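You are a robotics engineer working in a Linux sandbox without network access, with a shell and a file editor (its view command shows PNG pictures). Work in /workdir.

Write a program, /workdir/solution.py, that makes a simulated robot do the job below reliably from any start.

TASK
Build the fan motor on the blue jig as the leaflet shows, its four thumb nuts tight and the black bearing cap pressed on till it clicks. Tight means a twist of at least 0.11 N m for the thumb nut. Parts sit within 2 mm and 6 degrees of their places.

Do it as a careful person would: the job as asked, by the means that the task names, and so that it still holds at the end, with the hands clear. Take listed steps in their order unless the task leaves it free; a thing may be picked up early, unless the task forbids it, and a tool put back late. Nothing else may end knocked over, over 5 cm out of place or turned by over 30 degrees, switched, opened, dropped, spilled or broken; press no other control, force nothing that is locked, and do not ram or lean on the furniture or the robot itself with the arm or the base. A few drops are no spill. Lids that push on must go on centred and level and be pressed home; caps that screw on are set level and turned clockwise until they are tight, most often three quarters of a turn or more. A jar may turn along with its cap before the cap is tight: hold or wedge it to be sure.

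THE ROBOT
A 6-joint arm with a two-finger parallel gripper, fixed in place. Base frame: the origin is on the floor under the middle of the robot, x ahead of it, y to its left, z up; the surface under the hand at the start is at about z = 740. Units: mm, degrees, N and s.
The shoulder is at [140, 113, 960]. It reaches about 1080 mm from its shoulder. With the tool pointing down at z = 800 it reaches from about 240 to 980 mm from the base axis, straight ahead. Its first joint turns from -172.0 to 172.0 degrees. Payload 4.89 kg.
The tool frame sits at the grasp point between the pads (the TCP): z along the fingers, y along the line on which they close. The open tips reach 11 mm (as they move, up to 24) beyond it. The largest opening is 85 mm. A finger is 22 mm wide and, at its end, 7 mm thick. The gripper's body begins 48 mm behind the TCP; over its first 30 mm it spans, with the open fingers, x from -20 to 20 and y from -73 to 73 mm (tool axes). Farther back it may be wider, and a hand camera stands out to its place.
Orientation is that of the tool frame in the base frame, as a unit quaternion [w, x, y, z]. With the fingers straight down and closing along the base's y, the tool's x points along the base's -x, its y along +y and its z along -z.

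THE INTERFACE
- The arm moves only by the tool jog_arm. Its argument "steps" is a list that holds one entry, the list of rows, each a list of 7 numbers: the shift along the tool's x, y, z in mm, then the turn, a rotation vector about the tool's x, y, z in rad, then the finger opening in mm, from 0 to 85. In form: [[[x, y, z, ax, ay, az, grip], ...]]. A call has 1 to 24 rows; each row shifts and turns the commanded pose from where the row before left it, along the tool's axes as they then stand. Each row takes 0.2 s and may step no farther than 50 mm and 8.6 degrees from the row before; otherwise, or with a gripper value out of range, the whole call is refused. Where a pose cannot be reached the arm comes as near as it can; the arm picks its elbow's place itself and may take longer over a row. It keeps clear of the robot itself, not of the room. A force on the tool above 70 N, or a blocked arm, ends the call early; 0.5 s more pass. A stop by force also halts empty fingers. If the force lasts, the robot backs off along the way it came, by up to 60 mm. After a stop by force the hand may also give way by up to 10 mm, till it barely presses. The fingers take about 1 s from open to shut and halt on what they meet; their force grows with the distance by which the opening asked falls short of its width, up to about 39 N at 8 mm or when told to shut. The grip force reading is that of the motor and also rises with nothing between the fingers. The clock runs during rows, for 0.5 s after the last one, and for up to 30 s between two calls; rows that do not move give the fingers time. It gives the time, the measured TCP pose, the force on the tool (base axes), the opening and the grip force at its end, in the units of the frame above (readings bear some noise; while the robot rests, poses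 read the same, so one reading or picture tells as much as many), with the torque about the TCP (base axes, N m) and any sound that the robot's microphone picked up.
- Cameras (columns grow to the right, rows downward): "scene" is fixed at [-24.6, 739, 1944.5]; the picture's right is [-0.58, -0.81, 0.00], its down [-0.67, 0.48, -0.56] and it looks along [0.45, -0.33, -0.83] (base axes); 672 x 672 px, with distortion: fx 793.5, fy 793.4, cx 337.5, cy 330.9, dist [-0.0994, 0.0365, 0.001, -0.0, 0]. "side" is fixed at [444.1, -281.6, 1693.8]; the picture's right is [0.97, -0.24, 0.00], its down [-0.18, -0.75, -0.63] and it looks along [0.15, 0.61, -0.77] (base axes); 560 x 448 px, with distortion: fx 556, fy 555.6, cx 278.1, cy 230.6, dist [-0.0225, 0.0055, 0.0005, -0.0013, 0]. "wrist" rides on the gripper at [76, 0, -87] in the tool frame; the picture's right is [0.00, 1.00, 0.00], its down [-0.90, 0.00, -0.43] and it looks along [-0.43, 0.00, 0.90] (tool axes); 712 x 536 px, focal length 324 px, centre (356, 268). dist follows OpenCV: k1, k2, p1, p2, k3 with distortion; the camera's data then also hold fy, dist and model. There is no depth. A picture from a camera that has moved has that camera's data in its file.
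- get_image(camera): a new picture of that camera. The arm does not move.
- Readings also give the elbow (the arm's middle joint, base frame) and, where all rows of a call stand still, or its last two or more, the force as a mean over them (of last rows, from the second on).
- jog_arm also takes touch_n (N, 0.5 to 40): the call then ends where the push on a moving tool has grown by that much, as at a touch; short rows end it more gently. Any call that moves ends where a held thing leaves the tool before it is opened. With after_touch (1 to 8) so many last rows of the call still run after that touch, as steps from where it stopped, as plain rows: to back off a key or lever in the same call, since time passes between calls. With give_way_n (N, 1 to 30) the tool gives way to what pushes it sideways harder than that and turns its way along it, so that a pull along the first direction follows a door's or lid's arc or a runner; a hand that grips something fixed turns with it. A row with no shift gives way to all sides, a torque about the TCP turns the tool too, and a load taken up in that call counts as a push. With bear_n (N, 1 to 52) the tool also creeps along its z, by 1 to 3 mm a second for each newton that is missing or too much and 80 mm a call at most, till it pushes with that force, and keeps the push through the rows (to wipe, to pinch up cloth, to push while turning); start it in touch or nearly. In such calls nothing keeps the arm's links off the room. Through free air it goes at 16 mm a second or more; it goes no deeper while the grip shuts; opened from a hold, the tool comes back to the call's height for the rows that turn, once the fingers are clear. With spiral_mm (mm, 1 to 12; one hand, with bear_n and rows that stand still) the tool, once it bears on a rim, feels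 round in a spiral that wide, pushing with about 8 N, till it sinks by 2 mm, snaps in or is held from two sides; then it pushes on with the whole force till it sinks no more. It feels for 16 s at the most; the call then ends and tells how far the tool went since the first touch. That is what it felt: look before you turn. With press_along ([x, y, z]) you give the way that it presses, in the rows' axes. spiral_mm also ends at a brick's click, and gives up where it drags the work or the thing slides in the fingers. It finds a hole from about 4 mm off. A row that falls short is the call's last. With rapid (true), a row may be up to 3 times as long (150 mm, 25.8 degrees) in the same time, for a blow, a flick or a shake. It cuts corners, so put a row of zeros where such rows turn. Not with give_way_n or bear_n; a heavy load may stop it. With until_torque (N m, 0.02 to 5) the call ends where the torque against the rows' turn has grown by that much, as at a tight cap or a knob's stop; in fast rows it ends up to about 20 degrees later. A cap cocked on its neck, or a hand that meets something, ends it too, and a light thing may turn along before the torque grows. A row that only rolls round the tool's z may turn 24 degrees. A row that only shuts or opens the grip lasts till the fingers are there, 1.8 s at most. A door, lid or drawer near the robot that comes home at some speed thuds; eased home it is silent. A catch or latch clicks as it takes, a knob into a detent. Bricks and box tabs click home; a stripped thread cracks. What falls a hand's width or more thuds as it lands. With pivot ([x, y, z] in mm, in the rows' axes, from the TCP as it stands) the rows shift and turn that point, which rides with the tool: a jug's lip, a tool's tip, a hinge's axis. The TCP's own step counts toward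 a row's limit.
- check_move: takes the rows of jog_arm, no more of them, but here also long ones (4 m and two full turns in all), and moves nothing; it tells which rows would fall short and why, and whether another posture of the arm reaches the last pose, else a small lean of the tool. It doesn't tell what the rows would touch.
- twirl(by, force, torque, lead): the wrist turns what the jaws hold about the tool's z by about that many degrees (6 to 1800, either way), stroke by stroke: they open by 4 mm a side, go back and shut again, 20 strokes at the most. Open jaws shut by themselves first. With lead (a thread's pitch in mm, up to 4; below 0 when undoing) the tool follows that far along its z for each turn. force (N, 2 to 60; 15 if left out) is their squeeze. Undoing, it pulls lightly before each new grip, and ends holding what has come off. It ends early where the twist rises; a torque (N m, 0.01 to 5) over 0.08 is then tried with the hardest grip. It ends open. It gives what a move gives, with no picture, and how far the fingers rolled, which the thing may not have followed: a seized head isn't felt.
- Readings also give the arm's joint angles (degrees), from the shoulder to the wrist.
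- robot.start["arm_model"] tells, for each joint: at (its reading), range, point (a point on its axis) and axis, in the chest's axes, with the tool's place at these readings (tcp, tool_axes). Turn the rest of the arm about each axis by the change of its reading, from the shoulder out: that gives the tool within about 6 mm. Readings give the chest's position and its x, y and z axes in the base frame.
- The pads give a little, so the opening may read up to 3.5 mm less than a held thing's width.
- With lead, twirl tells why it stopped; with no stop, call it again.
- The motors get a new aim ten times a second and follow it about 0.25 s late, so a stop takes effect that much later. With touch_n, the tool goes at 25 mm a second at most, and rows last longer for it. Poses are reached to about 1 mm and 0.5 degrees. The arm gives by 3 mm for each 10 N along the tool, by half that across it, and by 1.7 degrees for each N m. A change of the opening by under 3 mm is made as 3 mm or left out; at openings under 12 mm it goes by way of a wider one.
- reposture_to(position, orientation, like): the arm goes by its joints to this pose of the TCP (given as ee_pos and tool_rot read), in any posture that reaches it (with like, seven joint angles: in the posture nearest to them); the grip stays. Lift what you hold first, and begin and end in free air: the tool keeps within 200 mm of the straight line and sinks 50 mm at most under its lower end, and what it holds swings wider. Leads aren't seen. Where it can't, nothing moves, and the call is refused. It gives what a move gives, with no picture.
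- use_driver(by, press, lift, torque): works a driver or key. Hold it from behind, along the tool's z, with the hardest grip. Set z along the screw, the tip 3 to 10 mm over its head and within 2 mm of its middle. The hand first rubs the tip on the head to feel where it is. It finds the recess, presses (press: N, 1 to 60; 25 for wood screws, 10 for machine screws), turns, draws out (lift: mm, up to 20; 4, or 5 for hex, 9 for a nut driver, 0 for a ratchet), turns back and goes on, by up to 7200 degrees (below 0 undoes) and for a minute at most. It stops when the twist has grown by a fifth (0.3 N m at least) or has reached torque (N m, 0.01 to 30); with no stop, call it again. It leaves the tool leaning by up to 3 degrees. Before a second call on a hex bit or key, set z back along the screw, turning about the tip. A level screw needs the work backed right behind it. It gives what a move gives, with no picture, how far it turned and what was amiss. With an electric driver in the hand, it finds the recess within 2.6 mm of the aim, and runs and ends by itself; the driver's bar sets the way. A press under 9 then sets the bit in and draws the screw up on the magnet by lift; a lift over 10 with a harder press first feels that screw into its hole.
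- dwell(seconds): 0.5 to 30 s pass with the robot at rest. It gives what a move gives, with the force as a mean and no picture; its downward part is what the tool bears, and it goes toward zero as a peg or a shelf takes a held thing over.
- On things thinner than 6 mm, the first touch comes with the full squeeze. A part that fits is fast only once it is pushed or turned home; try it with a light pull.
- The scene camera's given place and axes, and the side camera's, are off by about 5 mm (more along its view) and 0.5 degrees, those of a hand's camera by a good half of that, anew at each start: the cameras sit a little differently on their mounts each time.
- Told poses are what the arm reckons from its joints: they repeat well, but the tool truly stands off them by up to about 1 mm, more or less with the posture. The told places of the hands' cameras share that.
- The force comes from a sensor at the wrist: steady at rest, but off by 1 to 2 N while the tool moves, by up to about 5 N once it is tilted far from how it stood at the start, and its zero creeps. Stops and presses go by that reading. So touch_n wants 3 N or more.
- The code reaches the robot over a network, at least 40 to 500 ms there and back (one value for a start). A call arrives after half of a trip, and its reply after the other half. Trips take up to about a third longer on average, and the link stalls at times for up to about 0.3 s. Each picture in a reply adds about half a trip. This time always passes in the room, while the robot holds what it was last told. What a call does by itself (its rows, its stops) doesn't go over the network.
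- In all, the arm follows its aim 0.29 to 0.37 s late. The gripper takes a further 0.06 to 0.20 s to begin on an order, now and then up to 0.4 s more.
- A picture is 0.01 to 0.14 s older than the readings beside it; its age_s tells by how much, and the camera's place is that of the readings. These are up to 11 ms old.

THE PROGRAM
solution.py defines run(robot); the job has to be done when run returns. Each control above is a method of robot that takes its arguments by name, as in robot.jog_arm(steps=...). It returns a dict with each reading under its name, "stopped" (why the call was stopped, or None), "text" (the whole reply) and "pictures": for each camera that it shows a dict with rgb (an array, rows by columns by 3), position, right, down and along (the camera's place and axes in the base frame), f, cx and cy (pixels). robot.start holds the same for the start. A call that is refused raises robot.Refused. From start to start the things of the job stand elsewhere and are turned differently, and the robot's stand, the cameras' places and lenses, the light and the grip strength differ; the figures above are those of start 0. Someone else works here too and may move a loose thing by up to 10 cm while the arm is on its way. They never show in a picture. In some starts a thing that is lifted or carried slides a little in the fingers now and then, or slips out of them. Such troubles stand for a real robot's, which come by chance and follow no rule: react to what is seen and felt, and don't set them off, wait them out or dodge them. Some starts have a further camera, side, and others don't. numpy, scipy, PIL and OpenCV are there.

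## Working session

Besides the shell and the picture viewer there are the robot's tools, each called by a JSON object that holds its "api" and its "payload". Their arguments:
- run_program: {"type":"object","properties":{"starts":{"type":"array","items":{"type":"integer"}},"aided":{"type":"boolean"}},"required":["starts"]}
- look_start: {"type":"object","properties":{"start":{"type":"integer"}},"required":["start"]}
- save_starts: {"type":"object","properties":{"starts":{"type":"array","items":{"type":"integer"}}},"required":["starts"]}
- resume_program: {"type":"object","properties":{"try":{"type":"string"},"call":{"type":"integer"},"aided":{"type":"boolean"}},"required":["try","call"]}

Start 0 reads:
t: 0.0
ee_pos: [602.6, -219.6, 1002.2]
tool_rot: [0.0, 0.0, 1.0, -0.001]
force: [0.0, 0.0, 0.0]
wrist_torque: [0.0, 0.0, 0.0]
gripper_width: 85.2
grasp_force: 0.2
joint angles: [-35.2, 13.5, 0.0, 95.6, 109.2, 90.1, -35.2]
elbow: [144.9, -51.8, 1373.1]
chest position: [0.0, 0.0, 960.2]
chest axes: [[1.0, 0.0, 0.0], [0.0, 1.0, 0.0], [0.0, 0.0, 1.0]]
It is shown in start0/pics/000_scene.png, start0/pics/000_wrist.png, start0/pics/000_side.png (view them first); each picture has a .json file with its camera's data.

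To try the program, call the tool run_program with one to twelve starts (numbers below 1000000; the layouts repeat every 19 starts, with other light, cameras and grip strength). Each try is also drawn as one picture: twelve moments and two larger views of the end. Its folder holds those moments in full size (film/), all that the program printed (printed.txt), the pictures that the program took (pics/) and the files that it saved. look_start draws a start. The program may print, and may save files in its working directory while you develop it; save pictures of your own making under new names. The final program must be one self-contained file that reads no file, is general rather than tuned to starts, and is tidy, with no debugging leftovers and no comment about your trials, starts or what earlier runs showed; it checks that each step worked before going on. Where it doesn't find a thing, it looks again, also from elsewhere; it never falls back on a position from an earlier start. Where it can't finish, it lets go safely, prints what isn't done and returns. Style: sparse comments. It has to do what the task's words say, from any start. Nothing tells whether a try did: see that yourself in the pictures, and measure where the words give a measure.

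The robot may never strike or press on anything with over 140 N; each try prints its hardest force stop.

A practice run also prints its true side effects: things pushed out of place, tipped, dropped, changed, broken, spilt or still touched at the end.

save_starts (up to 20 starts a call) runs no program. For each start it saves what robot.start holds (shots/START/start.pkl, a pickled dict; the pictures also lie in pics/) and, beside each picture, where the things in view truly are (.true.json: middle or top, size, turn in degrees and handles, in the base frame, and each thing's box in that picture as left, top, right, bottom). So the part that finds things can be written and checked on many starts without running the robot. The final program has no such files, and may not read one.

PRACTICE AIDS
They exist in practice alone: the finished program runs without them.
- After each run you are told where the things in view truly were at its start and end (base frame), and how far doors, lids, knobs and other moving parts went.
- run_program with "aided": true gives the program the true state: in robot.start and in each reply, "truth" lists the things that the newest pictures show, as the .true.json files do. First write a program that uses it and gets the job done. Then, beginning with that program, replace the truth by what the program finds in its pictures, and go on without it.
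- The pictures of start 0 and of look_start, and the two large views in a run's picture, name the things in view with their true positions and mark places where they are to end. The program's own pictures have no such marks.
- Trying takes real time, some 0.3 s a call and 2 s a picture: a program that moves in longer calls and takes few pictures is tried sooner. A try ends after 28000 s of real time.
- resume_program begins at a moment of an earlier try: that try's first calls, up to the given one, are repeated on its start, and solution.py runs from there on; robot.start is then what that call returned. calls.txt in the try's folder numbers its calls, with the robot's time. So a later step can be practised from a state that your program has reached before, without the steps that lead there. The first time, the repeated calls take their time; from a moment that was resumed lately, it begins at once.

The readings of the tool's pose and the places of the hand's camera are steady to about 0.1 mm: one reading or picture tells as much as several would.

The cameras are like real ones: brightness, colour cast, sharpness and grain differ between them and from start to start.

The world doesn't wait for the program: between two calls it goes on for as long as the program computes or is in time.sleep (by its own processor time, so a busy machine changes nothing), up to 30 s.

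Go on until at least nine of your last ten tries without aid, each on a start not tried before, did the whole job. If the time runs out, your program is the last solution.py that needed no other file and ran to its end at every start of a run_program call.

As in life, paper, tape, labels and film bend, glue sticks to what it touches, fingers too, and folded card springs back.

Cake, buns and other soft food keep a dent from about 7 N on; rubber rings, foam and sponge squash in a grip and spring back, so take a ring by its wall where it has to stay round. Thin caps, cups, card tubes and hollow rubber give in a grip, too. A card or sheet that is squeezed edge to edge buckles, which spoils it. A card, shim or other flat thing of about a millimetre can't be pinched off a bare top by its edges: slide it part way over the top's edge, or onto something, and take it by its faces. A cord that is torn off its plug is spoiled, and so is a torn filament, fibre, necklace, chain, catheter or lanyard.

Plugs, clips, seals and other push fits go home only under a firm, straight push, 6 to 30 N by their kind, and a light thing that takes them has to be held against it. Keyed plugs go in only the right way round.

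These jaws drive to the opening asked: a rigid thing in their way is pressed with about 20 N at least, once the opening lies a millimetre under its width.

```bash
cd /workdir; ls -laR . | head -50; cat start0/pics/*.json; nproc; python3 -c "import cv2, scipy, numpy; print(cv2.__version__, scipy.__version__, numpy.__version__)"
```

```text
.:
total 16
drwxr-xr-x  4 agent agent 4096 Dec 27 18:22 .
drwxr-xr-x 22 root  root  4096 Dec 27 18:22 ..
drwxr-xr-x  2 agent agent 4096 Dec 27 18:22 pics
drwxr-xr-x  3 agent agent 4096 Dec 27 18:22 start0

./pics:
total 8
drwxr-xr-x 2 agent agent 4096 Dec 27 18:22 .
drwxr-xr-x 4 agent agent 4096 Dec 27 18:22 ..

./start0:
total 12
drwxr-xr-x 3 agent agent 4096 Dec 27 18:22 .
drwxr-xr-x 4 agent agent 4096 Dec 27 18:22 ..
drwxr-xr-x 2 agent agent 4096 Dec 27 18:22 pics

./start0/pics:
total 1512
drwxr-xr-x 2 agent agent   4096 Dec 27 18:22 .
drwxr-xr-x 3 agent agent   4096 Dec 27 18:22 ..
-rw-r--r-- 1 agent agent    271 Jan  1  1970 000_scene.json
-rw-r--r-- 1 agent agent 675393 Jan  1  1970 000_scene.png
-rw-r--r-- 1 agent agent    276 Jan  1  1970 000_side.json
-rw-r--r-- 1 agent agent 429275 Jan  1  1970 000_side.png
-rw-r--r-- 1 agent agent    196 Jan  1  1970 000_wrist.json
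-rw-r--r-- 1 agent agent 420286 Jan  1  1970 000_wrist.png
{"position": [-24.6, 739.0, 1944.5], "right": [-0.5847, -0.8113, 0.0], "down": [-0.6727, 0.4848, -0.559], "along": [0.4535, -0.3269, -0.8291], "f": 793.5, "cx": 337.5, "cy": 330.9, "fy": 793.4, "dist": [-0.0994, 0.0365, 0.001, -0.0, 0], "model": "radial", "age_s": 0.071}{"position": [444.1, -281.6, 1693.8], "right": [0.9717, -0.2362, 0.0], "down": [-0.1829, -0.7525, -0.6327], "along": [0.1494, 0.6148, -0.7744], "f": 556.0, "cx": 278.1, "cy": 230.6, "fy": 555.6, "dist": [-0.0225, 0.0055, 0.0005, -0.0013, 0], "model": "radial", "age_s": 0.069}{"position": [525.7, -219.4, 1088.7], "right": [-0.0001, 1.0, -0.0019], "down": [0.9026, 0.0009, 0.4306], "along": [0.4306, -0.0016, -0.9026], "f": 323.6, "cx": 356.0, "cy": 268.0, "age_s": 0.088}2
4.12.0 1.16.1 2.3.5
```

View /workdir/start0/pics/000_scene.png

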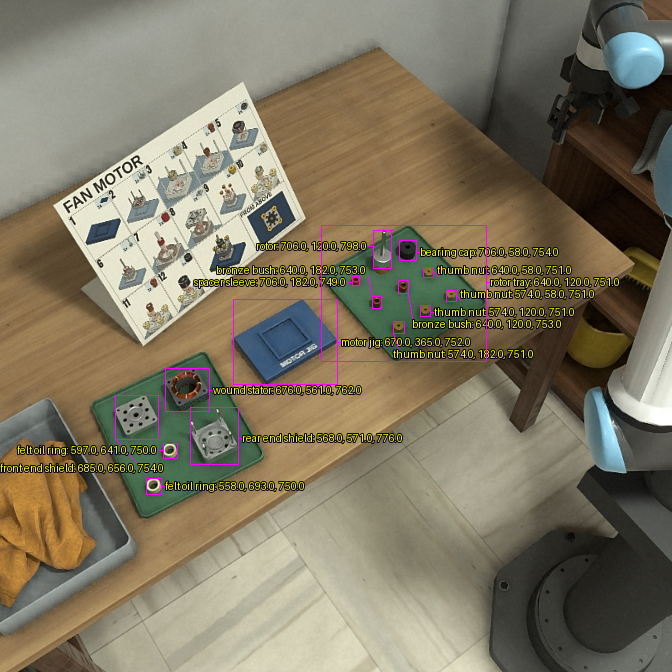

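View /workdir/start0/pics/000_wrist.png

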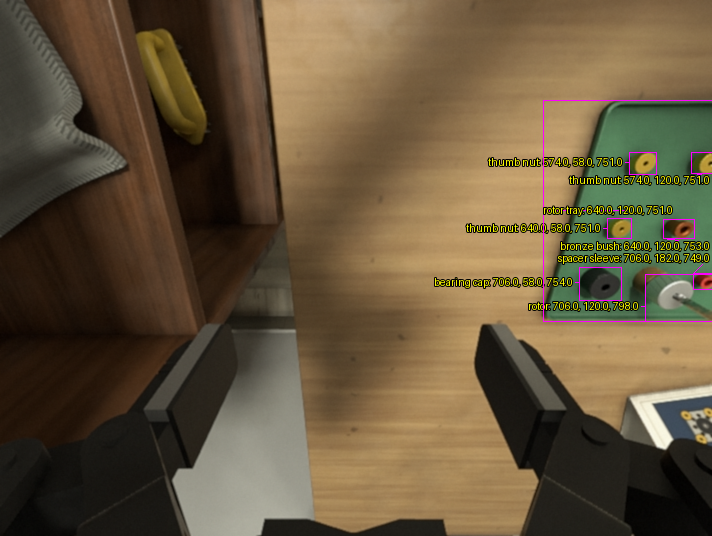

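View /workdir/start0/pics/000_side.png

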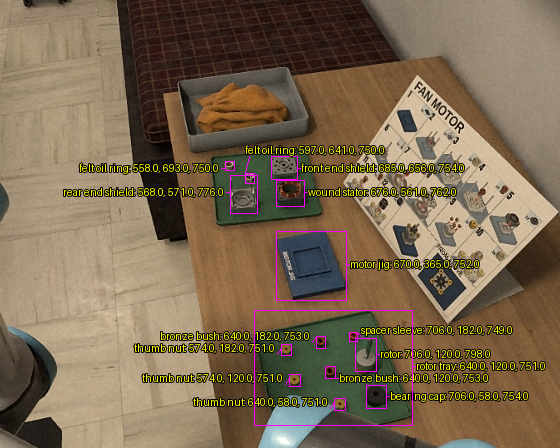

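{"api": "save_starts", "payload": {"starts": [0,1,2,3,4,5,6,7,8,9,10,11,12,13,14,15,16,17,18]}}

```text
shots/0: start.pkl, pics/000_scene.true.json, pics/000_wrist.true.json, pics/000_side.true.json
shots/1: start.pkl, pics/000_scene.true.json, pics/000_wrist.true.json, pics/000_side.true.json
shots/2: start.pkl, pics/000_scene.true.json, pics/000_wrist.true.json, pics/000_side.true.json
shots/3: start.pkl, pics/000_scene.true.json, pics/000_wrist.true.json, pics/000_side.true.json
shots/4: start.pkl, pics/000_scene.true.json, pics/000_wrist.true.json, pics/000_side.true.json
shots/5: start.pkl, pics/000_scene.true.json, pics/000_wrist.true.json, pics/000_side.true.json
shots/6: start.pkl, pics/000_scene.true.json, pics/000_wrist.true.json, pics/000_side.true.json
shots/7: start.pkl, pics/000_scene.true.json, pics/000_wrist.true.json, pics/000_side.true.json
shots/8: start.pkl, pics/000_scene.true.json, pics/000_wrist.true.json, pics/000_side.true.json
shots/9: start.pkl, pics/000_scene.true.json, pics/000_wrist.true.json, pics/000_side.true.json
shots/10: start.pkl, pics/000_scene.true.json, pics/000_wrist.true.json, pics/000_side.true.json
shots/11: start.pkl, pics/000_scene.true.json, pics/000_wrist.true.json, pics/000_side.true.json
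shots/12: start.pkl, pics/000_scene.true.json, pics/000_wrist.true.json, pics/000_side.true.json
shots/13: start.pkl, pics/000_scene.true.json, pics/000_wrist.true.json, pics/000_side.true.json
shots/14: start.pkl, pics/000_scene.true.json, pics/000_wrist.true.json, pics/000_side.true.json
shots/15: start.pkl, pics/000_scene.true.json, pics/000_wrist.true.json, pics/000_side.true.json
shots/16: start.pkl, pics/000_scene.true.json, pics/000_wrist.true.json, pics/000_side.true.json
shots/17: start.pkl, pics/000_scene.true.json, pics/000_wrist.true.json, pics/000_side.true.json
shots/18: start.pkl, pics/000_scene.true.json, pics/000_wrist.true.json, pics/000_side.true.json
```

```bash
cd /workdir; ls -R shots/0 shots/1; cat shots/0/pics/000_scene.true.json; echo; python3 -c "
import pickle
d=pickle.load(open('shots/0/start.pkl','rb'))
for k,v in d.items():
    if k!='pictures': print(k,':',v)
for c,p in d['pictures'].items():
    print(c,{k:(v if k!='rgb' else v.shape) for k,v in p.items()})
"
```

```text
shots/0:
pics
start.pkl

shots/0/pics:
000_scene.json
000_scene.png
000_scene.true.json
000_side.json
000_side.png
000_side.true.json
000_wrist.json
000_wrist.png
000_wrist.true.json

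shots/1:
pics
start.pkl

shots/1/pics:
000_scene.json
000_scene.png
000_scene.true.json
000_side.json
000_side.png
000_side.true.json
000_wrist.json
000_wrist.png
000_wrist.true.json
{"time_s": 0.0, "things": [{"name": "motor jig", "centre": [670.0, 365.0, 752.0], "size": [150.0, 110.0, 24.0], "yaw": -90.0, "tilt": 0, "foot_top_z": [740.0, 764.0], "box": [233, 299, 337, 384]}, {"name": "rear end shield", "centre": [568.0, 571.0, 776.0], "size": [58.0, 58.0, 65.0], "yaw": -95.0, "tilt": 0, "foot_top_z": [744.0, 809.0], "box": [190, 407, 238, 464]}, {"name": "wound stator", "centre": [676.0, 561.0, 762.0], "size": [58.0, 58.0, 36.0], "yaw": -95.0, "tilt": 0, "foot_top_z": [744.0, 780.0], "box": [165, 368, 209, 411]}, {"name": "rotor", "centre": [706.0, 120.0, 798.0], "size": [35.0, 35.0, 108.0], "yaw": -90.0, "tilt": 0, "foot_top_z": [744.0, 852.0], "box": [373, 230, 391, 268]}, {"name": "spacer sleeve", "centre": [706.0, 182.0, 749.0], "size": [15.0, 15.0, 10.0], "yaw": -90.0, "tilt": 0, "foot_top_z": [744.0, 754.0], "box": [352, 276, 359, 285]}, {"name": "front end shield", "centre": [685.0, 656.0, 754.0], "size": [58.0, 58.0, 21.0], "yaw": -95.0, "tilt": 0, "foot_top_z": [744.0, 765.0], "box": [115, 395, 158, 439]}, {"name": "felt oil ring", "centre": [558.0, 693.0, 750.0], "size": [22.0, 22.0, 12.0], "yaw": -95.0, "tilt": 0, "foot_top_z": [744.0, 756.0], "box": [146, 478, 161, 494]}, {"name": "bronze bush", "centre": [640.0, 182.0, 753.0], "size": [18.0, 18.0, 18.0], "yaw": -90.0, "tilt": 0, "foot_top_z": [744.0, 762.0], "box": [372, 296, 381, 308]}, {"name": "felt oil ring", "centre": [597.0, 641.0, 750.0], "size": [22.0, 22.0, 12.0], "yaw": -95.0, "tilt": 0, "foot_top_z": [744.0, 756.0], "box": [163, 443, 177, 458]}, {"name": "bronze bush", "centre": [640.0, 120.0, 753.0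], "size": [18.0, 18.0, 18.0], "yaw": -90.0, "tilt": 0, "foot_top_z": [744.0, 762.0], "box": [398, 280, 408, 293]}, {"name": "bearing cap", "centre": [706.0, 58.0, 754.0], "size": [32.0, 32.0, 21.0], "yaw": -90.0, "tilt": 0, "foot_top_z": [744.0, 765.0], "box": [399, 240, 416, 260]}, {"name": "thumb nut", "centre": [574.0, 182.0, 751.0], "size": [19.0, 18.0, 14.0], "yaw": -90.0, "tilt": 0, "foot_top_z": [744.0, 758.0], "box": [393, 321, 404, 333]}, {"name": "thumb nut", "centre": [574.0, 120.0, 751.0], "size": [19.0, 18.0, 14.0], "yaw": -90.0, "tilt": 0, "foot_top_z": [744.0, 758.0], "box": [420, 305, 430, 316]}, {"name": "thumb nut", "centre": [574.0, 58.0, 751.0], "size": [19.0, 18.0, 14.0], "yaw": -90.0, "tilt": 0, "foot_top_z": [744.0, 758.0], "box": [446, 290, 456, 301]}, {"name": "thumb nut", "centre": [640.0, 58.0, 751.0], "size": [19.0, 18.0, 14.0], "yaw": -90.0, "tilt": 0, "foot_top_z": [744.0, 758.0], "box": [423, 267, 433, 277]}, {"name": "rotor tray", "centre": [640.0, 120.0, 751.0], "size": [220.0, 240.0, 22.0], "yaw": -90.0, "tilt": 0, "foot_top_z": [740.0, 762.0], "box": [321, 225, 486, 361]}]}
stopped : None
text : t: 0.0
ee_pos: [602.6, -219.6, 1002.2]
tool_rot: [0.0, 0.0, 1.0, -0.001]
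force: [0.0, 0.0, 0.0]
wrist_torque: [0.0, 0.0, 0.0]
gripper_width: 85.2
grasp_force: 0.2
joint angles: [-35.2, 13.5, 0.0, 95.6, 109.2, 90.1, -35.2]
elbow: [144.9, -51.8, 1373.1]
chest position: [0.0, 0.0, 960.2]
chest axes: [[1.0, 0.0, 0.0], [0.0, 1.0, 0.0], [0.0, 0.0, 1.0]]
t : 0.0
ee_pos : [602.6, -219.6, 1002.2]
tool_rot : [0.0, 0.0, 1.0, -0.001]
force : [0.0, 0.0, 0.0]
wrist_torque : [0.0, 0.0, 0.0]
gripper_width : 85.2
grasp_force : 0.2
joint angles : [-35.2, 13.5, 0.0, 95.6, 109.2, 90.1, -35.2]
elbow : [144.9, -51.8, 1373.1]
chest position : [0.0, 0.0, 960.2]
chest axes : [[1.0, 0.0, 0.0], [0.0, 1.0, 0.0], [0.0, 0.0, 1.0]]
arm_model : {'at': [-35.23, 13.54, 0.0, 95.64, 109.22, 90.06, -35.24], 'range': [[-170.0, 170.0], [-95.0, 112.0], [0.0, 0.0], [2.0, 164.0], [-66.0, 273.0], [-170.0, 170.0], [-175.0, 175.0]], 'point': [[60.0, 0.0, 0.0], [139.6, 112.7, 0.0], [139.6, 112.7, 0.0], [145.3, -51.7, 413.2], [447.8, -265.3, 284.4], [521.0, -161.5, 284.4], [602.7, -219.4, 184.5]], 'axis': [[0.0, 0.0, 1.0], [0.5769, 0.8168, 0.0], [0.0, 0.0, 0.0], [0.5769, 0.8168, 0.0], [-0.5769, -0.8168, 0.0], [-0.8168, 0.5769, -0.0008], [0.0, -0.0014, -1.0]], 'slides': [False, False, False, False, False, False, False], 'tcp': [602.7, -219.5, 42.4], 'tool_axes': [[-1.0, -0.0001, 0.0], [-0.0001, 1.0, -0.0014], [0.0, -0.0014, -1.0]]}
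scene {'position': array([ -24.6,  739. , 1944.5]), 'right': array([-0.5847, -0.8113,  0.    ]), 'down': array([-0.6727,  0.4848, -0.559 ]), 'along': array([ 0.4535, -0.3269, -0.8291]), 'f': 793.5, 'cx': 337.5, 'cy': 330.9, 'fy': 793.4, 'dist': array([-0.0994,  0.0365,  0.001 , -0.    ,  0.    ]), 'model': 'radial', 'age_s': 0.071, 'rgb': (672, 672, 3)}
wrist {'position': array([ 525.7, -219.4, 1088.7]), 'right': array([-1.0e-04,  1.0e+00, -1.9e-03]), 'down': array([9.026e-01, 9.000e-04, 4.306e-01]), 'along': array([ 0.4306, -0.0016, -0.9026]), 'f': 323.6, 'cx': 356.0, 'cy': 268.0, 'age_s': 0.088, 'rgb': (536, 712, 3)}
side {'position': array([ 444.1, -281.6, 1693.8]), 'right': array([ 0.9717, -0.2362,  0.    ]), 'down': array([-0.1829, -0.7525, -0.6327]), 'along': array([ 0.1494,  0.6148, -0.7744]), 'f': 556.0, 'cx': 278.1, 'cy': 230.6, 'fy': 555.6, 'dist': array([-0.0225,  0.0055,  0.0005, -0.0013,  0.    ]), 'model': 'radial', 'age_s': 0.069, 'rgb': (448, 560, 3)}
```

```bash
cd /workdir; python3 -c "
import pickle, numpy as np, cv2
ims=[]
for s in range(19):
    d=pickle.load(open(f'shots/{s}/start.pkl','rb'))
    print(s,list(d['pictures']),d['ee_pos'],d['tool_rot'],d['pictures']['scene']['position'],d['pictures']['scene']['rgb'].shape,d['pictures']['scene']['f'],d['pictures']['wrist']['rgb'].shape,d['pictures']['wrist']['f'], d['pictures']['wrist'].get('dist'))
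    im=cv2.resize(d['pictures']['scene']['rgb'],(400,400),interpolation=cv2.INTER_AREA)[:,:,::-1].copy()
    cv2.putText(im,str(s),(5,25),0,0.9,(0,0,255),2)
    ims.append(im)
ims.append(np.zeros_like(ims[0]))
cv2.imwrite('m.png',np.vstack([np.hstack(ims[i*5:i*5+5]) for i in range(4)]))
"
```

```text
0 ['scene', 'wrist', 'side'] [602.6, -219.6, 1002.2] [0.0, 0.0, 1.0, -0.001] [ -24.6  739.  1944.5] (672, 672, 3) 793.5 (536, 712, 3) 323.6 None
1 ['scene', 'wrist', 'side'] [421.3, -236.9, 1020.0] [0.0, 0.001, 1.0, 0.0] [-119.9  816.9 1729.5] (672, 672, 3) 809.8 (536, 712, 3) 323.6 None
2 ['scene', 'wrist', 'side'] [444.1, 32.0, 991.3] [0.0, 0.001, 1.0, 0.001] [ 118.4  738.  1489.4] (672, 672, 3) 656.9 (536, 712, 3) 323.6 None
3 ['scene', 'wrist', 'side'] [380.3, 313.2, 1068.9] [0.0, -0.001, 1.0, 0.0] [ 275.1 -235.1 1617.6] (672, 672, 3) 737.2 (536, 712, 3) 323.6 None
4 ['scene', 'wrist', 'side'] [447.8, -225.7, 1082.3] [-0.001, 0.0, 1.0, -0.001] [ 365.5  933.2 1497.8] (672, 672, 3) 722.2 (536, 712, 3) 323.6 None
5 ['scene', 'wrist', 'side'] [481.9, -137.3, 1032.6] [0.0, 0.0, 1.0, -0.001] [ 469.7  846.5 1637.1] (672, 672, 3) 589.4 (536, 712, 3) 323.6 None
6 ['scene', 'wrist', 'side'] [463.5, -19.7, 982.4] [0.0, 0.0, 1.0, -0.001] [ 537.2 -522.9 1404.3] (672, 672, 3) 672.1 (536, 712, 3) 323.6 None
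7 ['scene', 'wrist', 'side'] [517.3, 109.6, 1087.4] [-0.001, 0.0, 1.0, 0.0] [ 440.1 -413.5 1422.5] (672, 672, 3) 714.2 (536, 712, 3) 323.6 None
8 ['scene', 'wrist', 'side'] [557.1, 62.1, 995.8] [0.0, 0.0, 1.0, 0.0] [ 357.4  884.5 1451.8] (672, 672, 3) 667.5 (536, 712, 3) 323.6 None
9 ['scene', 'wrist', 'side'] [299.0, 324.7, 1052.3] [0.001, 0.0, 1.0, 0.0] [ 252.2  665.9 1499.1] (672, 672, 3) 671.3 (536, 712, 3) 323.6 None
10 ['scene', 'wrist', 'side'] [522.0, 203.6, 999.9] [0.0, 0.0, 1.0, 0.0] [ 543.4 -400.5 1401.7] (672, 672, 3) 664.1 (536, 712, 3) 323.6 None
11 ['scene', 'wrist', 'side'] [399.1, 166.8, 1089.4] [0.0, -0.002, 1.0, -0.001] [ 468.  1240.2 1709.8] (672, 672, 3) 809.8 (536, 712, 3) 323.6 None
12 ['scene', 'wrist', 'side'] [456.5, -80.5, 989.2] [-0.001, -0.001, 1.0, -0.001] [ 291.5 1019.6 1354.3] (672, 672, 3) 726.6 (536, 712, 3) 323.6 None
13 ['scene', 'wrist', 'side'] [599.4, -134.1, 998.2] [-0.001, 0.0, 1.0, 0.0] [ 390.4  931.  1460.8] (672, 672, 3) 656.9 (536, 712, 3) 323.6 None
14 ['scene', 'wrist', 'side'] [458.4, -91.3, 1060.6] [0.0, -0.001, 1.0, 0.0] [ 122.5  805.  1385.9] (672, 672, 3) 540.4 (536, 712, 3) 323.6 None
15 ['scene', 'wrist', 'side'] [507.1, 352.4, 1004.5] [0.0, 0.0, 1.0, 0.0] [ 119.2 -626.4 1497.3] (672, 672, 3) 809.8 (536, 712, 3) 323.6 None
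16 ['scene', 'wrist', 'side'] [451.7, -8.6, 981.3] [0.0, 0.0, 1.0, 0.0] [ 403.8 1175.2 1841.1] (672, 672, 3) 809.8 (536, 712, 3) 323.6 None
17 ['scene', 'wrist', 'side'] [340.2, 427.0, 984.6] [0.0, 0.0, 1.0, 0.0] [ 334.6 -307.9 1558.5] (672, 672, 3) 654.8 (536, 712, 3) 323.6 None
18 ['scene', 'wrist', 'side'] [265.7, 450.2, 1000.2] [0.0, 0.0, 1.0, 0.0] [ 255.5 -549.9 1731.2] (672, 672, 3) 809.8 (536, 712, 3) 323.6 None
```

View /workdir/m.png

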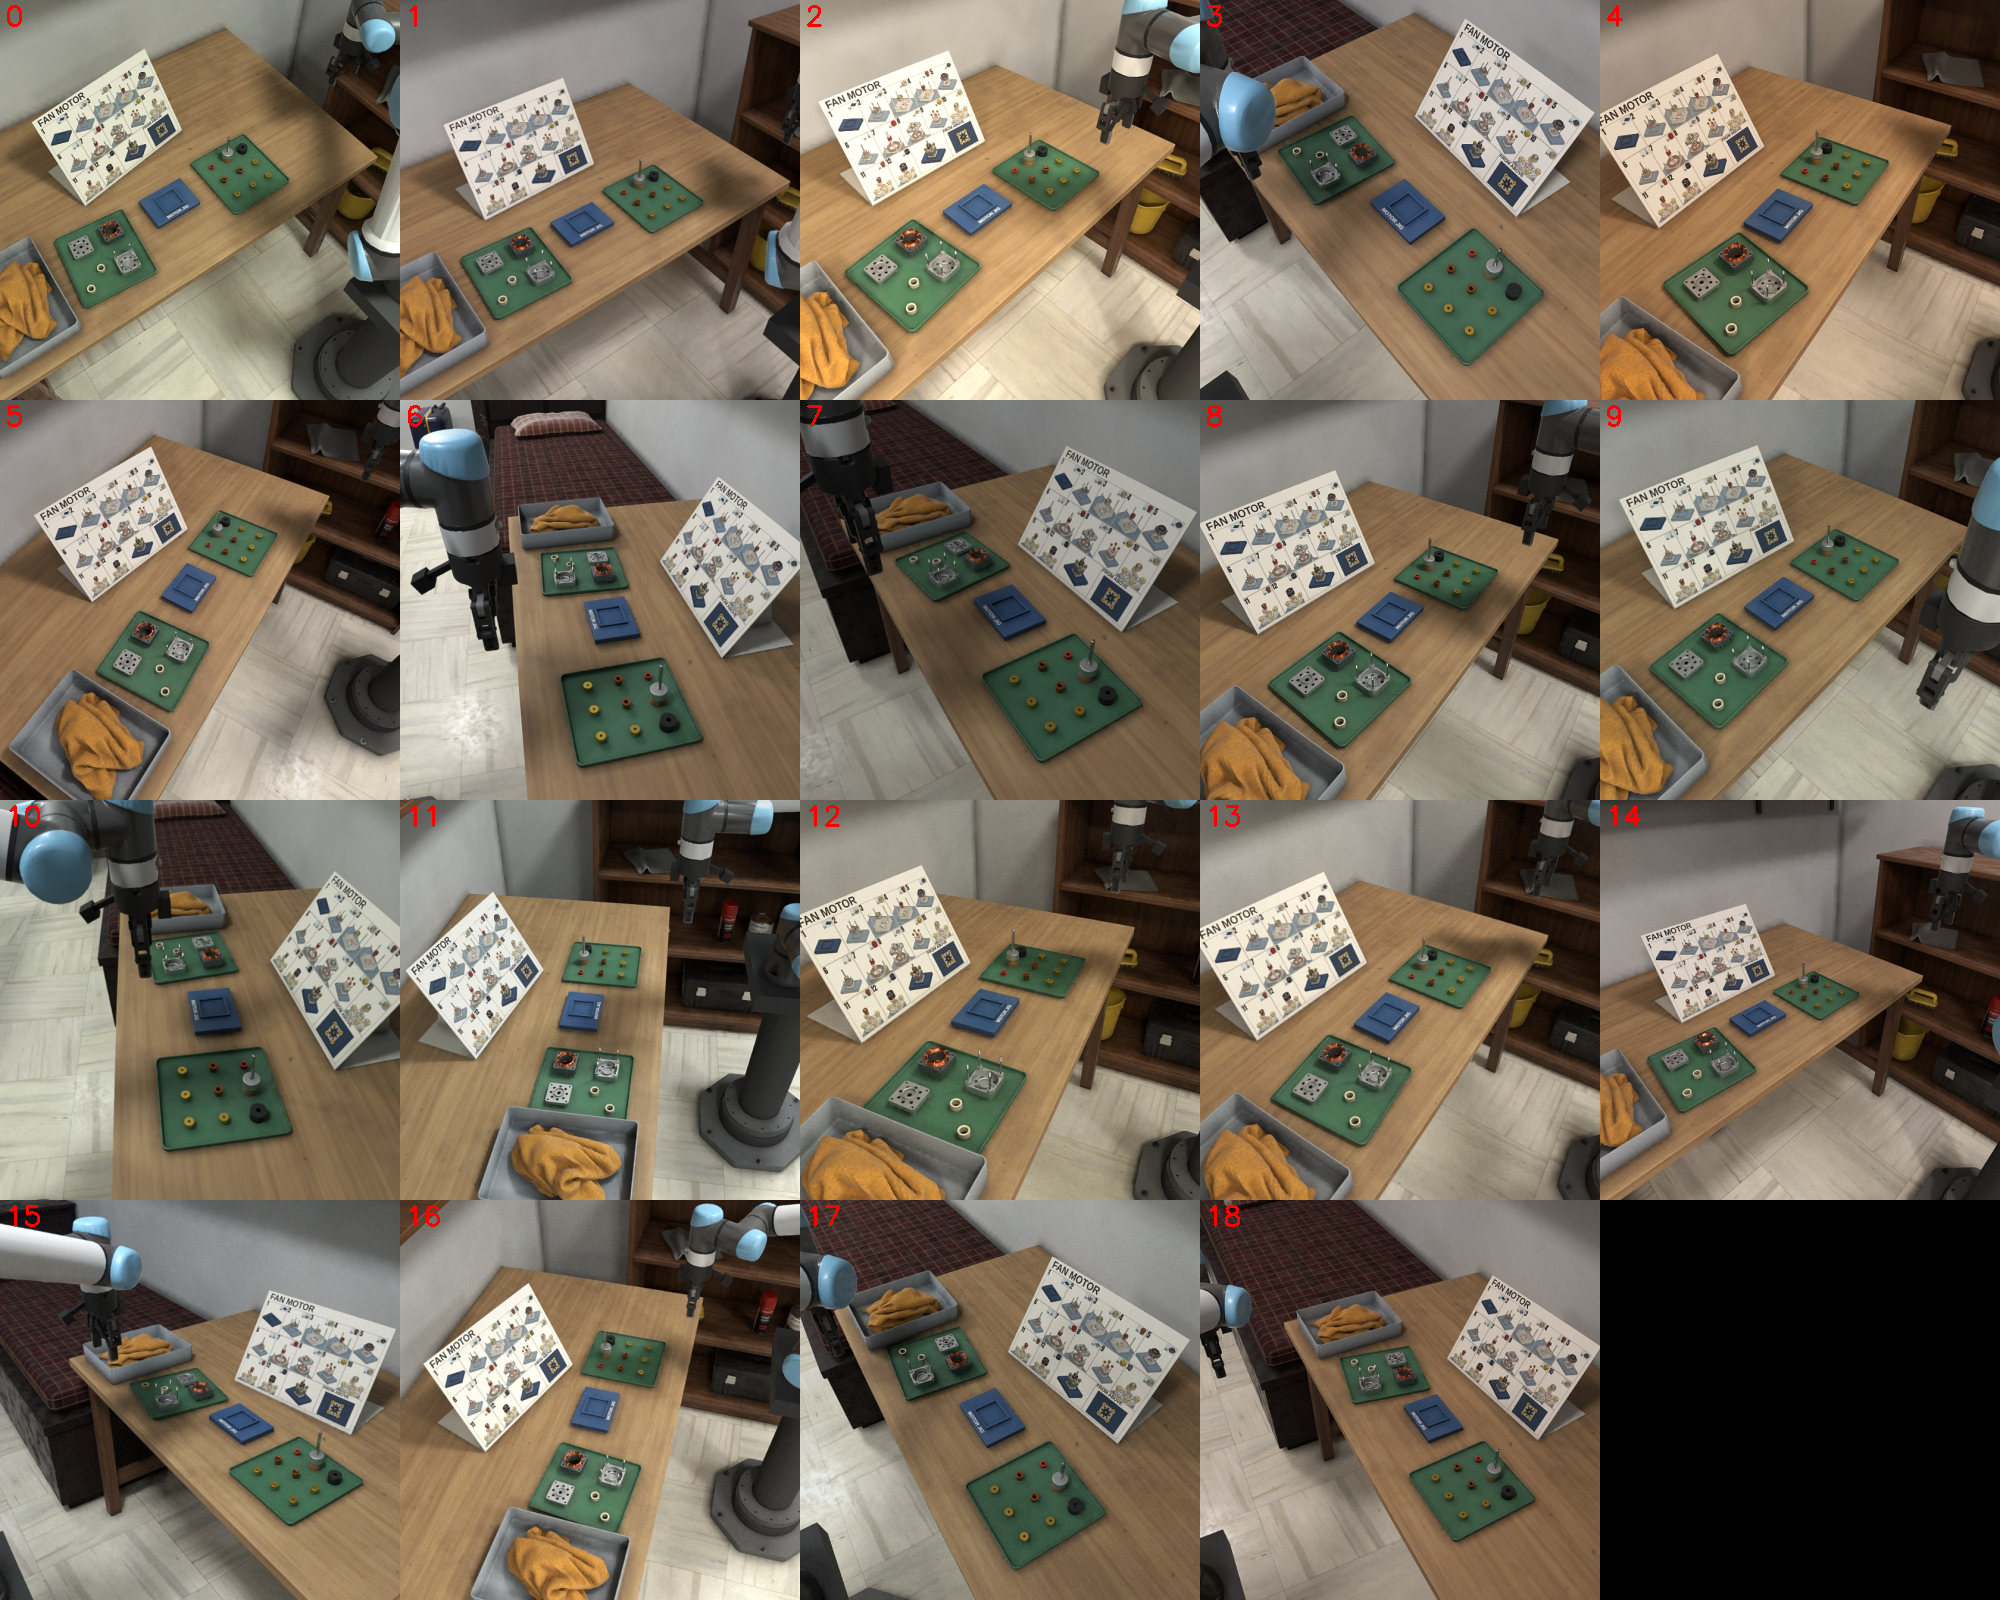

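```bash
cd /workdir; python3 -c "
import json
for s in range(19):
    d=json.load(open(f'shots/{s}/pics/000_scene.true.json'))
    print('==',s, len(d['things']))
    for t in d['things']:
        if s in (1,2,3) or t['name'] in ('motor jig','rotor tray','rear end shield') or 'tray' in t['name']: print('  ',t['name'],t['centre'],t['size'],t['yaw'],t['foot_top_z'])
"
```

```text
== 0 16
   motor jig [670.0, 365.0, 752.0] [150.0, 110.0, 24.0] -90.0 [740.0, 764.0]
   rear end shield [568.0, 571.0, 776.0] [58.0, 58.0, 65.0] -95.0 [744.0, 809.0]
   rotor tray [640.0, 120.0, 751.0] [220.0, 240.0, 22.0] -90.0 [740.0, 762.0]
== 1 15
   motor jig [720.0, 265.0, 752.0] [150.0, 110.0, 24.0] -90.0 [740.0, 764.0]
   rear end shield [630.0, 461.0, 776.0] [58.0, 58.0, 65.0] -93.0 [744.0, 809.0]
   wound stator [738.0, 456.0, 762.0] [58.0, 58.0, 36.0] -93.0 [744.0, 780.0]
   rotor [756.0, 20.0, 798.0] [35.0, 35.0, 108.0] -90.0 [744.0, 852.0]
   spacer sleeve [756.0, 82.0, 749.0] [15.0, 15.0, 10.0] -90.0 [744.0, 754.0]
   front end shield [743.0, 552.0, 754.0] [58.0, 58.0, 21.0] -93.0 [744.0, 765.0]
   felt oil ring [614.0, 582.0, 750.0] [22.0, 22.0, 12.0] -93.0 [744.0, 756.0]
   bronze bush [690.0, 82.0, 753.0] [18.0, 18.0, 18.0] -90.0 [744.0, 762.0]
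   felt oil ring [656.0, 532.0, 750.0] [22.0, 22.0, 12.0] -93.0 [744.0, 756.0]
   bronze bush [690.0, 20.0, 753.0] [18.0, 18.0, 18.0] -90.0 [744.0, 762.0]
   bearing cap [756.0, -42.0, 754.0] [32.0, 32.0, 21.0] -90.0 [744.0, 765.0]
   thumb nut [624.0, 82.0, 751.0] [19.0, 18.0, 14.0] -90.0 [744.0, 758.0]
   thumb nut [624.0, 20.0, 751.0] [19.0, 18.0, 14.0] -90.0 [744.0, 758.0]
   thumb nut [624.0, -42.0, 751.0] [19.0, 18.0, 14.0] -90.0 [744.0, 758.0]
   thumb nut [690.0, -42.0, 751.0] [19.0, 18.0, 14.0] -90.0 [744.0, 758.0]
== 2 16
   motor jig [670.0, 265.0, 752.0] [150.0, 110.0, 24.0] -90.0 [740.0, 764.0]
   rear end shield [585.0, 451.0, 776.0] [58.0, 58.0, 65.0] -84.0 [744.0, 809.0]
   wound stator [693.0, 462.0, 762.0] [58.0, 58.0, 36.0] -84.0 [744.0, 780.0]
   rotor [706.0, 20.0, 798.0] [35.0, 35.0, 108.0] -90.0 [744.0, 852.0]
   spacer sleeve [706.0, 82.0, 749.0] [15.0, 15.0, 10.0] -90.0 [744.0, 754.0]
   front end shield [683.0, 558.0, 754.0] [58.0, 58.0, 21.0] -84.0 [744.0, 765.0]
   felt oil ring [551.0, 568.0, 750.0] [22.0, 22.0, 12.0] -84.0 [744.0, 756.0]
   bronze bush [640.0, 82.0, 753.0] [18.0, 18.0, 18.0] -90.0 [744.0, 762.0]
   felt oil ring [600.0, 525.0, 750.0] [22.0, 22.0, 12.0] -84.0 [744.0, 756.0]
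   bronze bush [640.0, 20.0, 753.0] [18.0, 18.0, 18.0] -90.0 [744.0, 762.0]
   bearing cap [706.0, -42.0, 754.0] [32.0, 32.0, 21.0] -90.0 [744.0, 765.0]
   thumb nut [574.0, 82.0, 751.0] [19.0, 18.0, 14.0] -90.0 [744.0, 758.0]
   thumb nut [574.0, 20.0, 751.0] [19.0, 18.0, 14.0] -90.0 [744.0, 758.0]
   thumb nut [574.0, -42.0, 751.0] [19.0, 18.0, 14.0] -90.0 [744.0, 758.0]
   thumb nut [640.0, -42.0, 751.0] [19.0, 18.0, 14.0] -90.0 [744.0, 758.0]
   rotor tray [640.0, 20.0, 751.0] [220.0, 240.0, 22.0] -90.0 [740.0, 762.0]
== 3 16
   motor jig [670.0, 215.0, 752.0] [150.0, 110.0, 24.0] -90.0 [740.0, 764.0]
   rear end shield [579.0, 426.0, 776.0] [58.0, 58.0, 65.0] -95.0 [744.0, 809.0]
   wound stator [686.0, 417.0, 762.0] [58.0, 58.0, 36.0] -95.0 [744.0, 780.0]
   rotor [706.0, -30.0, 798.0] [35.0, 35.0, 108.0] -90.0 [744.0, 852.0]
   spacer sleeve [706.0, 32.0, 749.0] [15.0, 15.0, 10.0] -90.0 [744.0, 754.0]
   front end shield [694.0, 513.0, 754.0] [58.0, 58.0, 21.0] -95.0 [744.0, 765.0]
   felt oil ring [566.0, 547.0, 750.0] [22.0, 22.0, 12.0] -95.0 [744.0, 756.0]
   bronze bush [640.0, 32.0, 753.0] [18.0, 18.0, 18.0] -90.0 [744.0, 762.0]
   felt oil ring [606.0, 496.0, 750.0] [22.0, 22.0, 12.0] -95.0 [744.0, 756.0]
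   bronze bush [640.0, -30.0, 753.0] [18.0, 18.0, 18.0] -90.0 [744.0, 762.0]
   bearing cap [706.0, -92.0, 754.0] [32.0, 32.0, 21.0] -90.0 [744.0, 765.0]
   thumb nut [574.0, 32.0, 751.0] [19.0, 18.0, 14.0] -90.0 [744.0, 758.0]
   thumb nut [574.0, -30.0, 751.0] [19.0, 18.0, 14.0] -90.0 [744.0, 758.0]
   thumb nut [574.0, -92.0, 751.0] [19.0, 18.0, 14.0] -90.0 [744.0, 758.0]
   thumb nut [640.0, -92.0, 751.0] [19.0, 18.0, 14.0] -90.0 [744.0, 758.0]
   motor casting tray [636.0, 469.0, 746.0] [220.0, 240.0, 12.0] -95.0 [740.0, 752.0]
== 4 15
   motor jig [820.0, 315.0, 752.0] [150.0, 110.0, 24.0] -90.0 [740.0, 764.0]
   rear end shield [712.0, 512.0, 776.0] [58.0, 58.0, 65.0] -102.0 [744.0, 809.0]
== 5 15
   motor jig [820.0, 315.0, 752.0] [150.0, 110.0, 24.0] -90.0 [740.0, 764.0]
   rear end shield [730.0, 513.0, 776.0] [58.0, 58.0, 65.0] -86.0 [744.0, 809.0]
== 6 16
   motor jig [720.0, 215.0, 752.0] [150.0, 110.0, 24.0] -90.0 [740.0, 764.0]
   rear end shield [632.0, 410.0, 776.0] [58.0, 58.0, 65.0] -93.0 [744.0, 809.0]
   rotor tray [690.0, -50.0, 751.0] [220.0, 240.0, 22.0] -89.0 [740.0, 762.0]
== 7 15
   motor jig [820.0, 215.0, 752.0] [150.0, 110.0, 24.0] -90.0 [740.0, 764.0]
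   rear end shield [739.0, 406.0, 776.0] [58.0, 58.0, 65.0] -82.0 [744.0, 809.0]
== 8 16
   motor jig [820.0, 265.0, 752.0] [150.0, 110.0, 24.0] -90.0 [740.0, 764.0]
   rear end shield [726.0, 462.0, 776.0] [58.0, 58.0, 65.0] -95.0 [744.0, 809.0]
   rotor tray [790.0, 20.0, 751.0] [220.0, 240.0, 22.0] -90.0 [740.0, 762.0]
== 9 15
   motor jig [770.0, 165.0, 752.0] [150.0, 110.0, 24.0] -90.0 [740.0, 764.0]
   rear end shield [688.0, 348.0, 776.0] [58.0, 58.0, 65.0] -88.0 [744.0, 809.0]
== 10 16
   motor jig [670.0, 315.0, 752.0] [150.0, 110.0, 24.0] -90.0 [740.0, 764.0]
   rear end shield [591.0, 514.0, 776.0] [58.0, 58.0, 65.0] -84.0 [744.0, 809.0]
   rotor tray [640.0, 70.0, 751.0] [220.0, 240.0, 22.0] -90.0 [740.0, 762.0]
== 11 15
   motor jig [670.0, 215.0, 752.0] [150.0, 110.0, 24.0] -90.0 [740.0, 764.0]
   rear end shield [568.0, 433.0, 776.0] [58.0, 58.0, 65.0] -90.0 [744.0, 809.0]
== 12 16
   motor jig [670.0, 265.0, 752.0] [150.0, 110.0, 24.0] -90.0 [740.0, 764.0]
   rear end shield [569.0, 481.0, 776.0] [58.0, 58.0, 65.0] -92.0 [744.0, 809.0]
   rotor tray [640.0, 20.0, 751.0] [220.0, 240.0, 22.0] -90.0 [740.0, 762.0]
== 13 16
   motor jig [820.0, 315.0, 752.0] [150.0, 110.0, 24.0] -90.0 [740.0, 764.0]
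   rear end shield [732.0, 494.0, 776.0] [58.0, 58.0, 65.0] -85.0 [744.0, 809.0]
   rotor tray [790.0, 70.0, 751.0] [220.0, 240.0, 22.0] -90.0 [740.0, 762.0]
== 14 15
   motor jig [820.0, 315.0, 752.0] [150.0, 110.0, 24.0] -90.0 [740.0, 764.0]
   rear end shield [709.0, 516.0, 776.0] [58.0, 58.0, 65.0] -94.0 [744.0, 809.0]
== 15 16
   motor jig [820.0, 215.0, 752.0] [150.0, 110.0, 24.0] -90.0 [740.0, 764.0]
   rear end shield [708.0, 419.0, 776.0] [58.0, 58.0, 65.0] -98.0 [744.0, 809.0]
   motor casting tray [768.0, 459.0, 746.0] [220.0, 240.0, 12.0] -98.0 [740.0, 752.0]
== 16 16
   motor jig [670.0, 265.0, 752.0] [150.0, 110.0, 24.0] -90.0 [740.0, 764.0]
   rear end shield [564.0, 483.0, 776.0] [58.0, 58.0, 65.0] -95.0 [744.0, 809.0]
   rotor tray [640.0, 20.0, 751.0] [220.0, 240.0, 22.0] -90.0 [740.0, 762.0]
== 17 16
   motor jig [620.0, 215.0, 752.0] [150.0, 110.0, 24.0] -90.0 [740.0, 764.0]
   rear end shield [520.0, 431.0, 776.0] [58.0, 58.0, 65.0] -95.0 [744.0, 809.0]
   motor casting tray [578.0, 474.0, 746.0] [220.0, 240.0, 12.0] -95.0 [740.0, 752.0]
== 18 15
   motor jig [770.0, 265.0, 752.0] [150.0, 110.0, 24.0] -90.0 [740.0, 764.0]
   rear end shield [667.0, 468.0, 776.0] [58.0, 58.0, 65.0] -101.0 [744.0, 809.0]
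```

```bash
cd /workdir; cat > cam.py <<'E'
import numpy as np, cv2
def ray(p,uv):
    uv=np.asarray(uv,float).reshape(-1,1,2)
    K=np.array([[p['f'],0,p['cx']],[0,p.get('fy',p['f']),p['cy']],[0,0,1]])
    d=np.array(p.get('dist',[0,0,0,0,0]),float)
    n=cv2.undistortPoints(uv,K,d).reshape(-1,2)
    return n[:,:1]*np.array(p['right'])+n[:,1:]*np.array(p['down'])+np.array(p['along'])
def onz(p,uv,z):
    r=ray(p,uv); o=np.array(p['position'],float)
    return o+r*((z-o[2])/r[:,2:])
def proj(p,X):
    X=np.asarray(X,float).reshape(-1,3)-np.array(p['position'])
    c=X@np.array([p['right'],p['down'],p['along']]).T
    K=np.array([[p['f'],0,p['cx']],[0,p.get('fy',p['f']),p['cy']],[0,0,1]])
    d=np.array(p.get('dist',[0,0,0,0,0]),float)
    return cv2.projectPoints(c,np.zeros(3),np.zeros(3),K,d)[0].reshape(-1,2)
E
python3 -c "
from cam import *
import pickle
d=pickle.load(open('shots/0/start.pkl','rb'))
p=d['pictures']['scene']; s=d['pictures']['side']
print(onz(p,[[145,343],[305,221]],740))
def tri(a,b):
    A=[];B=[]
    for c,uv in ((p,a),(s,b)):
        r=ray(c,uv)[0]; r/=np.linalg.norm(r); M=np.eye(3)-np.outer(r,r); A.append(M);B.append(M@c['position'])
    return np.linalg.lstsq(np.vstack(A),np.hstack(B),rcond=None)[0]
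print(tri([54,204],[417,75]),tri([145,343],[349,190]),tri([305,221],[447,323]))
print(onz(p,[[380,47],[628,265],[0,628]],740))
d=pickle.load(open('shots/12/start.pkl','rb'))
im=d['pictures']['scene']['rgb'][100:420,0:330,::-1]
cv2.imwrite('m.png',cv2.resize(im,None,fx=4,fy=4,interpolation=cv2.INTER_CUBIC))
"
```

```text
[[817.89340552 564.24386176 740.        ]
 [890.49572286 160.50908239 740.        ]]
[ 954.57339327  598.03829286 1010.59144429] [822.97548517 563.12044694 732.44869644] [886.83885055 164.9587023  749.2346954 ]
[[1255.99683334 -312.7478773   740.        ]
 [ 427.04731345 -291.49689074  740.        ]
 [ 494.85629605  987.14357551  740.        ]]
```

View /workdir/m.png

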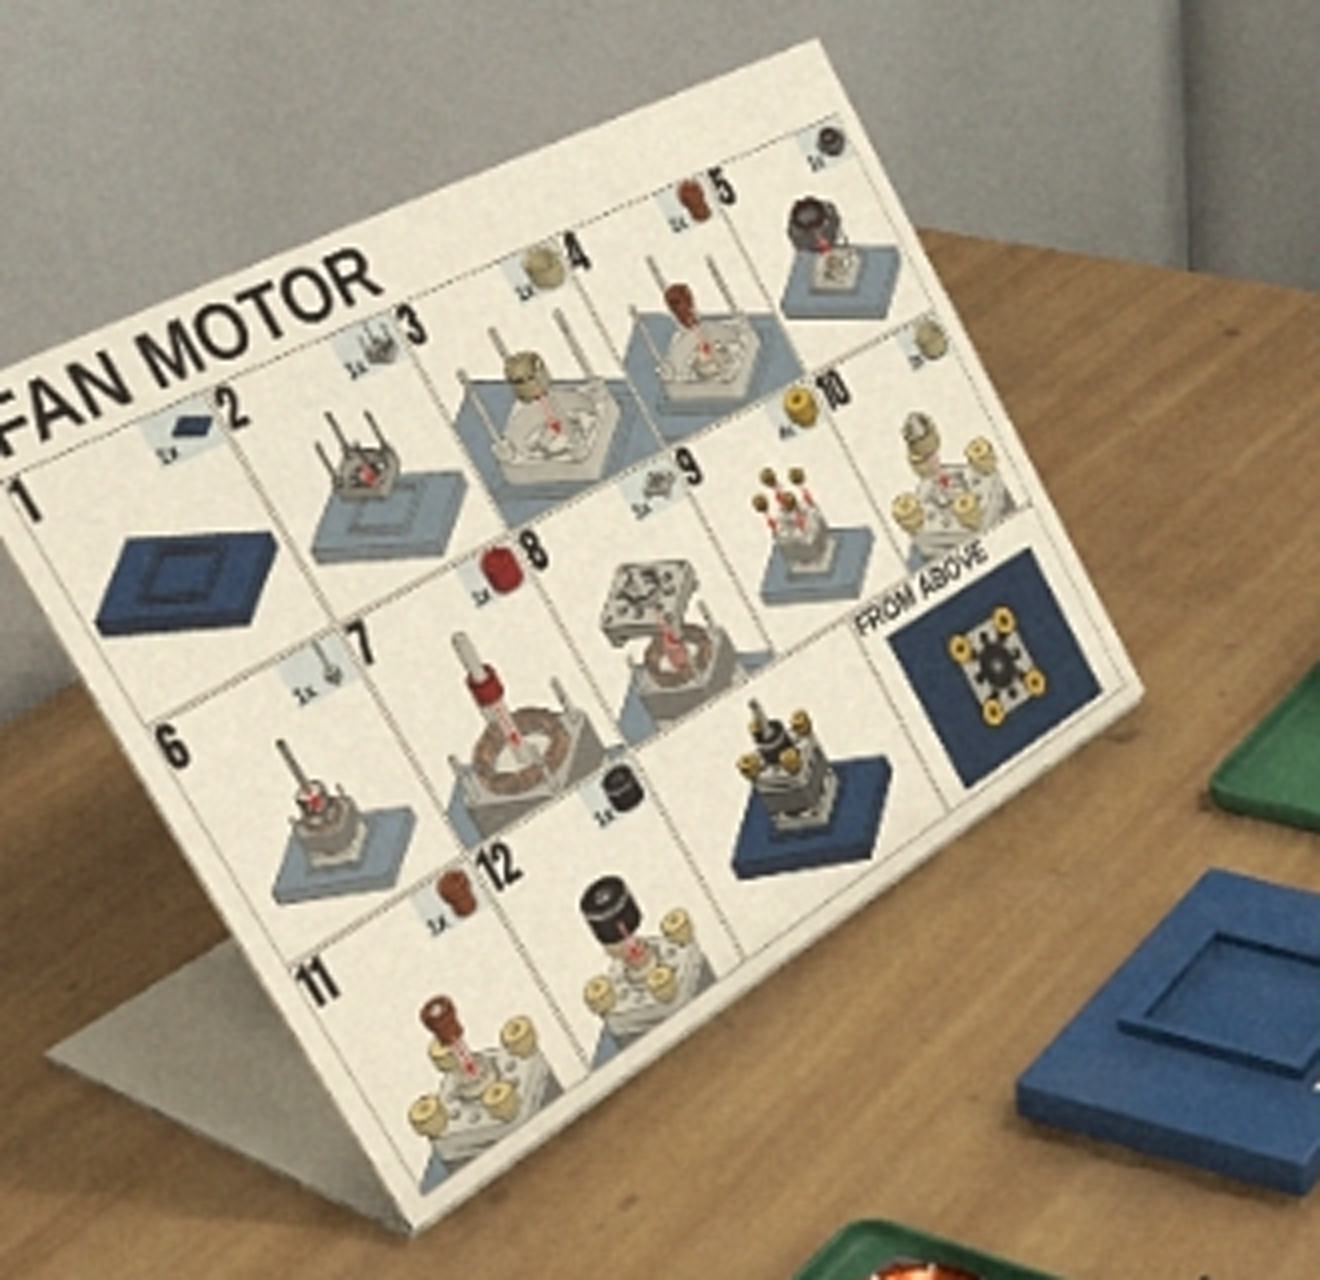

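```bash
cd /workdir; cat > lib.py <<'E'
import numpy as np, cv2, pickle
from scipy.spatial.transform import Rotation as Rot

def rot_of(q):
    return Rot.from_quat([q[1], q[2], q[3], q[0]])

def down(yaw=0.0, pitch=0.0):
    return Rot.from_euler('z', yaw, degrees=True) * Rot.from_euler('y', 180 - pitch, degrees=True)

class Arm:
    def __init__(self, robot):
        self.robot = robot
        self.r = robot.start
        self.grip = 85.0
        self.sync()
    def sync(self):
        self.p = np.array(self.r['ee_pos'], float)
        self.R = rot_of(self.r['tool_rot'])
    def rows(self, p, R, step=45.0, grip=None):
        n = int(max(1, np.ceil(np.linalg.norm(p - self.p) / step), np.ceil(np.degrees((self.R.inv() * R).magnitude()) / 8.0)))
        w = (self.R.inv() * R).as_rotvec() / n
        d = (p - self.p) / n
        out = []
        cur = self.R
        for i in range(n):
            out.append([*map(float, cur.inv().apply(d)), *map(float, w), float(self.grip)])
            cur = cur * Rot.from_rotvec(w)
        return out
    def go(self, p, R=None, grip=None, step=45.0, **kw):
        p = np.array(p, float)
        R = self.R if R is None else R
        if grip is not None: self.grip = grip
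        rows = self.rows(p, R, step)
        for i in range(0, len(rows), 24):
            self.r = self.robot.jog_arm(steps=[rows[i:i + 24]], **kw)
            if self.r['stopped']:
                print('stopped', self.r['stopped'])
                self.sync()
                return self.r
        self.p, self.R = p, R
        return self.r
    def pic(self, name, cam='wrist'):
        r = self.robot.get_image(camera=cam)
        p = dict(r['pictures'][cam]); p['ee_pos'] = self.r['ee_pos']; p['tool_rot'] = self.r['tool_rot']; p['truth'] = r.get('truth')
        pickle.dump(p, open(name + '.pkl', 'wb'))
        return p
E
cat lib.py > solution.py; cat >> solution.py <<'E'

def run(robot):
    a = Arm(robot)
    print(robot.start.get('truth'))
    r = a.go([600, 100, 1000], down())
    print(r['text'], list(r.keys()), list(r['pictures']))
    BL = np.array([818., 564, 740]); BR = np.array([890., 160, 740]); up = np.array([136., 34, 270]); up /= np.linalg.norm(up)
    ex = (BR - BL) / np.linalg.norm(BR - BL)
    n = np.cross(ex, up); n /= np.linalg.norm(n)
    R = down(10, 37)
    k = 0
    for v in (215, 125, 60):
        for u in (90, 205, 320):
            c = BL + ex * u + up * (v - 35) + n * 165
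            p = c - R.apply([76, 0, -87])
            p[2] = max(p[2], 830)
            r = a.go(p, R)
            print(k, p.round(1), r['ee_pos'], r['tool_rot'])
            a.pic(f'leaf{k}'); k += 1
    a.go([650, 300, 950], down())
    for nm, xy in (('jig', (670, 365)), ('rear', (568, 571)), ('stator', (676, 561)), ('front', (685, 656)), ('felt', (597, 641)), ('rotor', (706, 120)), ('bush', (640, 182)), ('nut', (574, 120)), ('cap', (706, 58))):
        z = {'rear': 835, 'rotor': 880, 'cap': 830}.get(nm, 810)
        a.go([a.p[0], a.p[1], 900]); a.go([xy[0], xy[1], 900]); r = a.go([xy[0], xy[1], z])
        print(nm, a.p, r['ee_pos'], r['tool_rot'], r['t'])
        a.pic(nm)
    a.go([a.p[0], a.p[1], 950])
E
```

```text
(no output)
```

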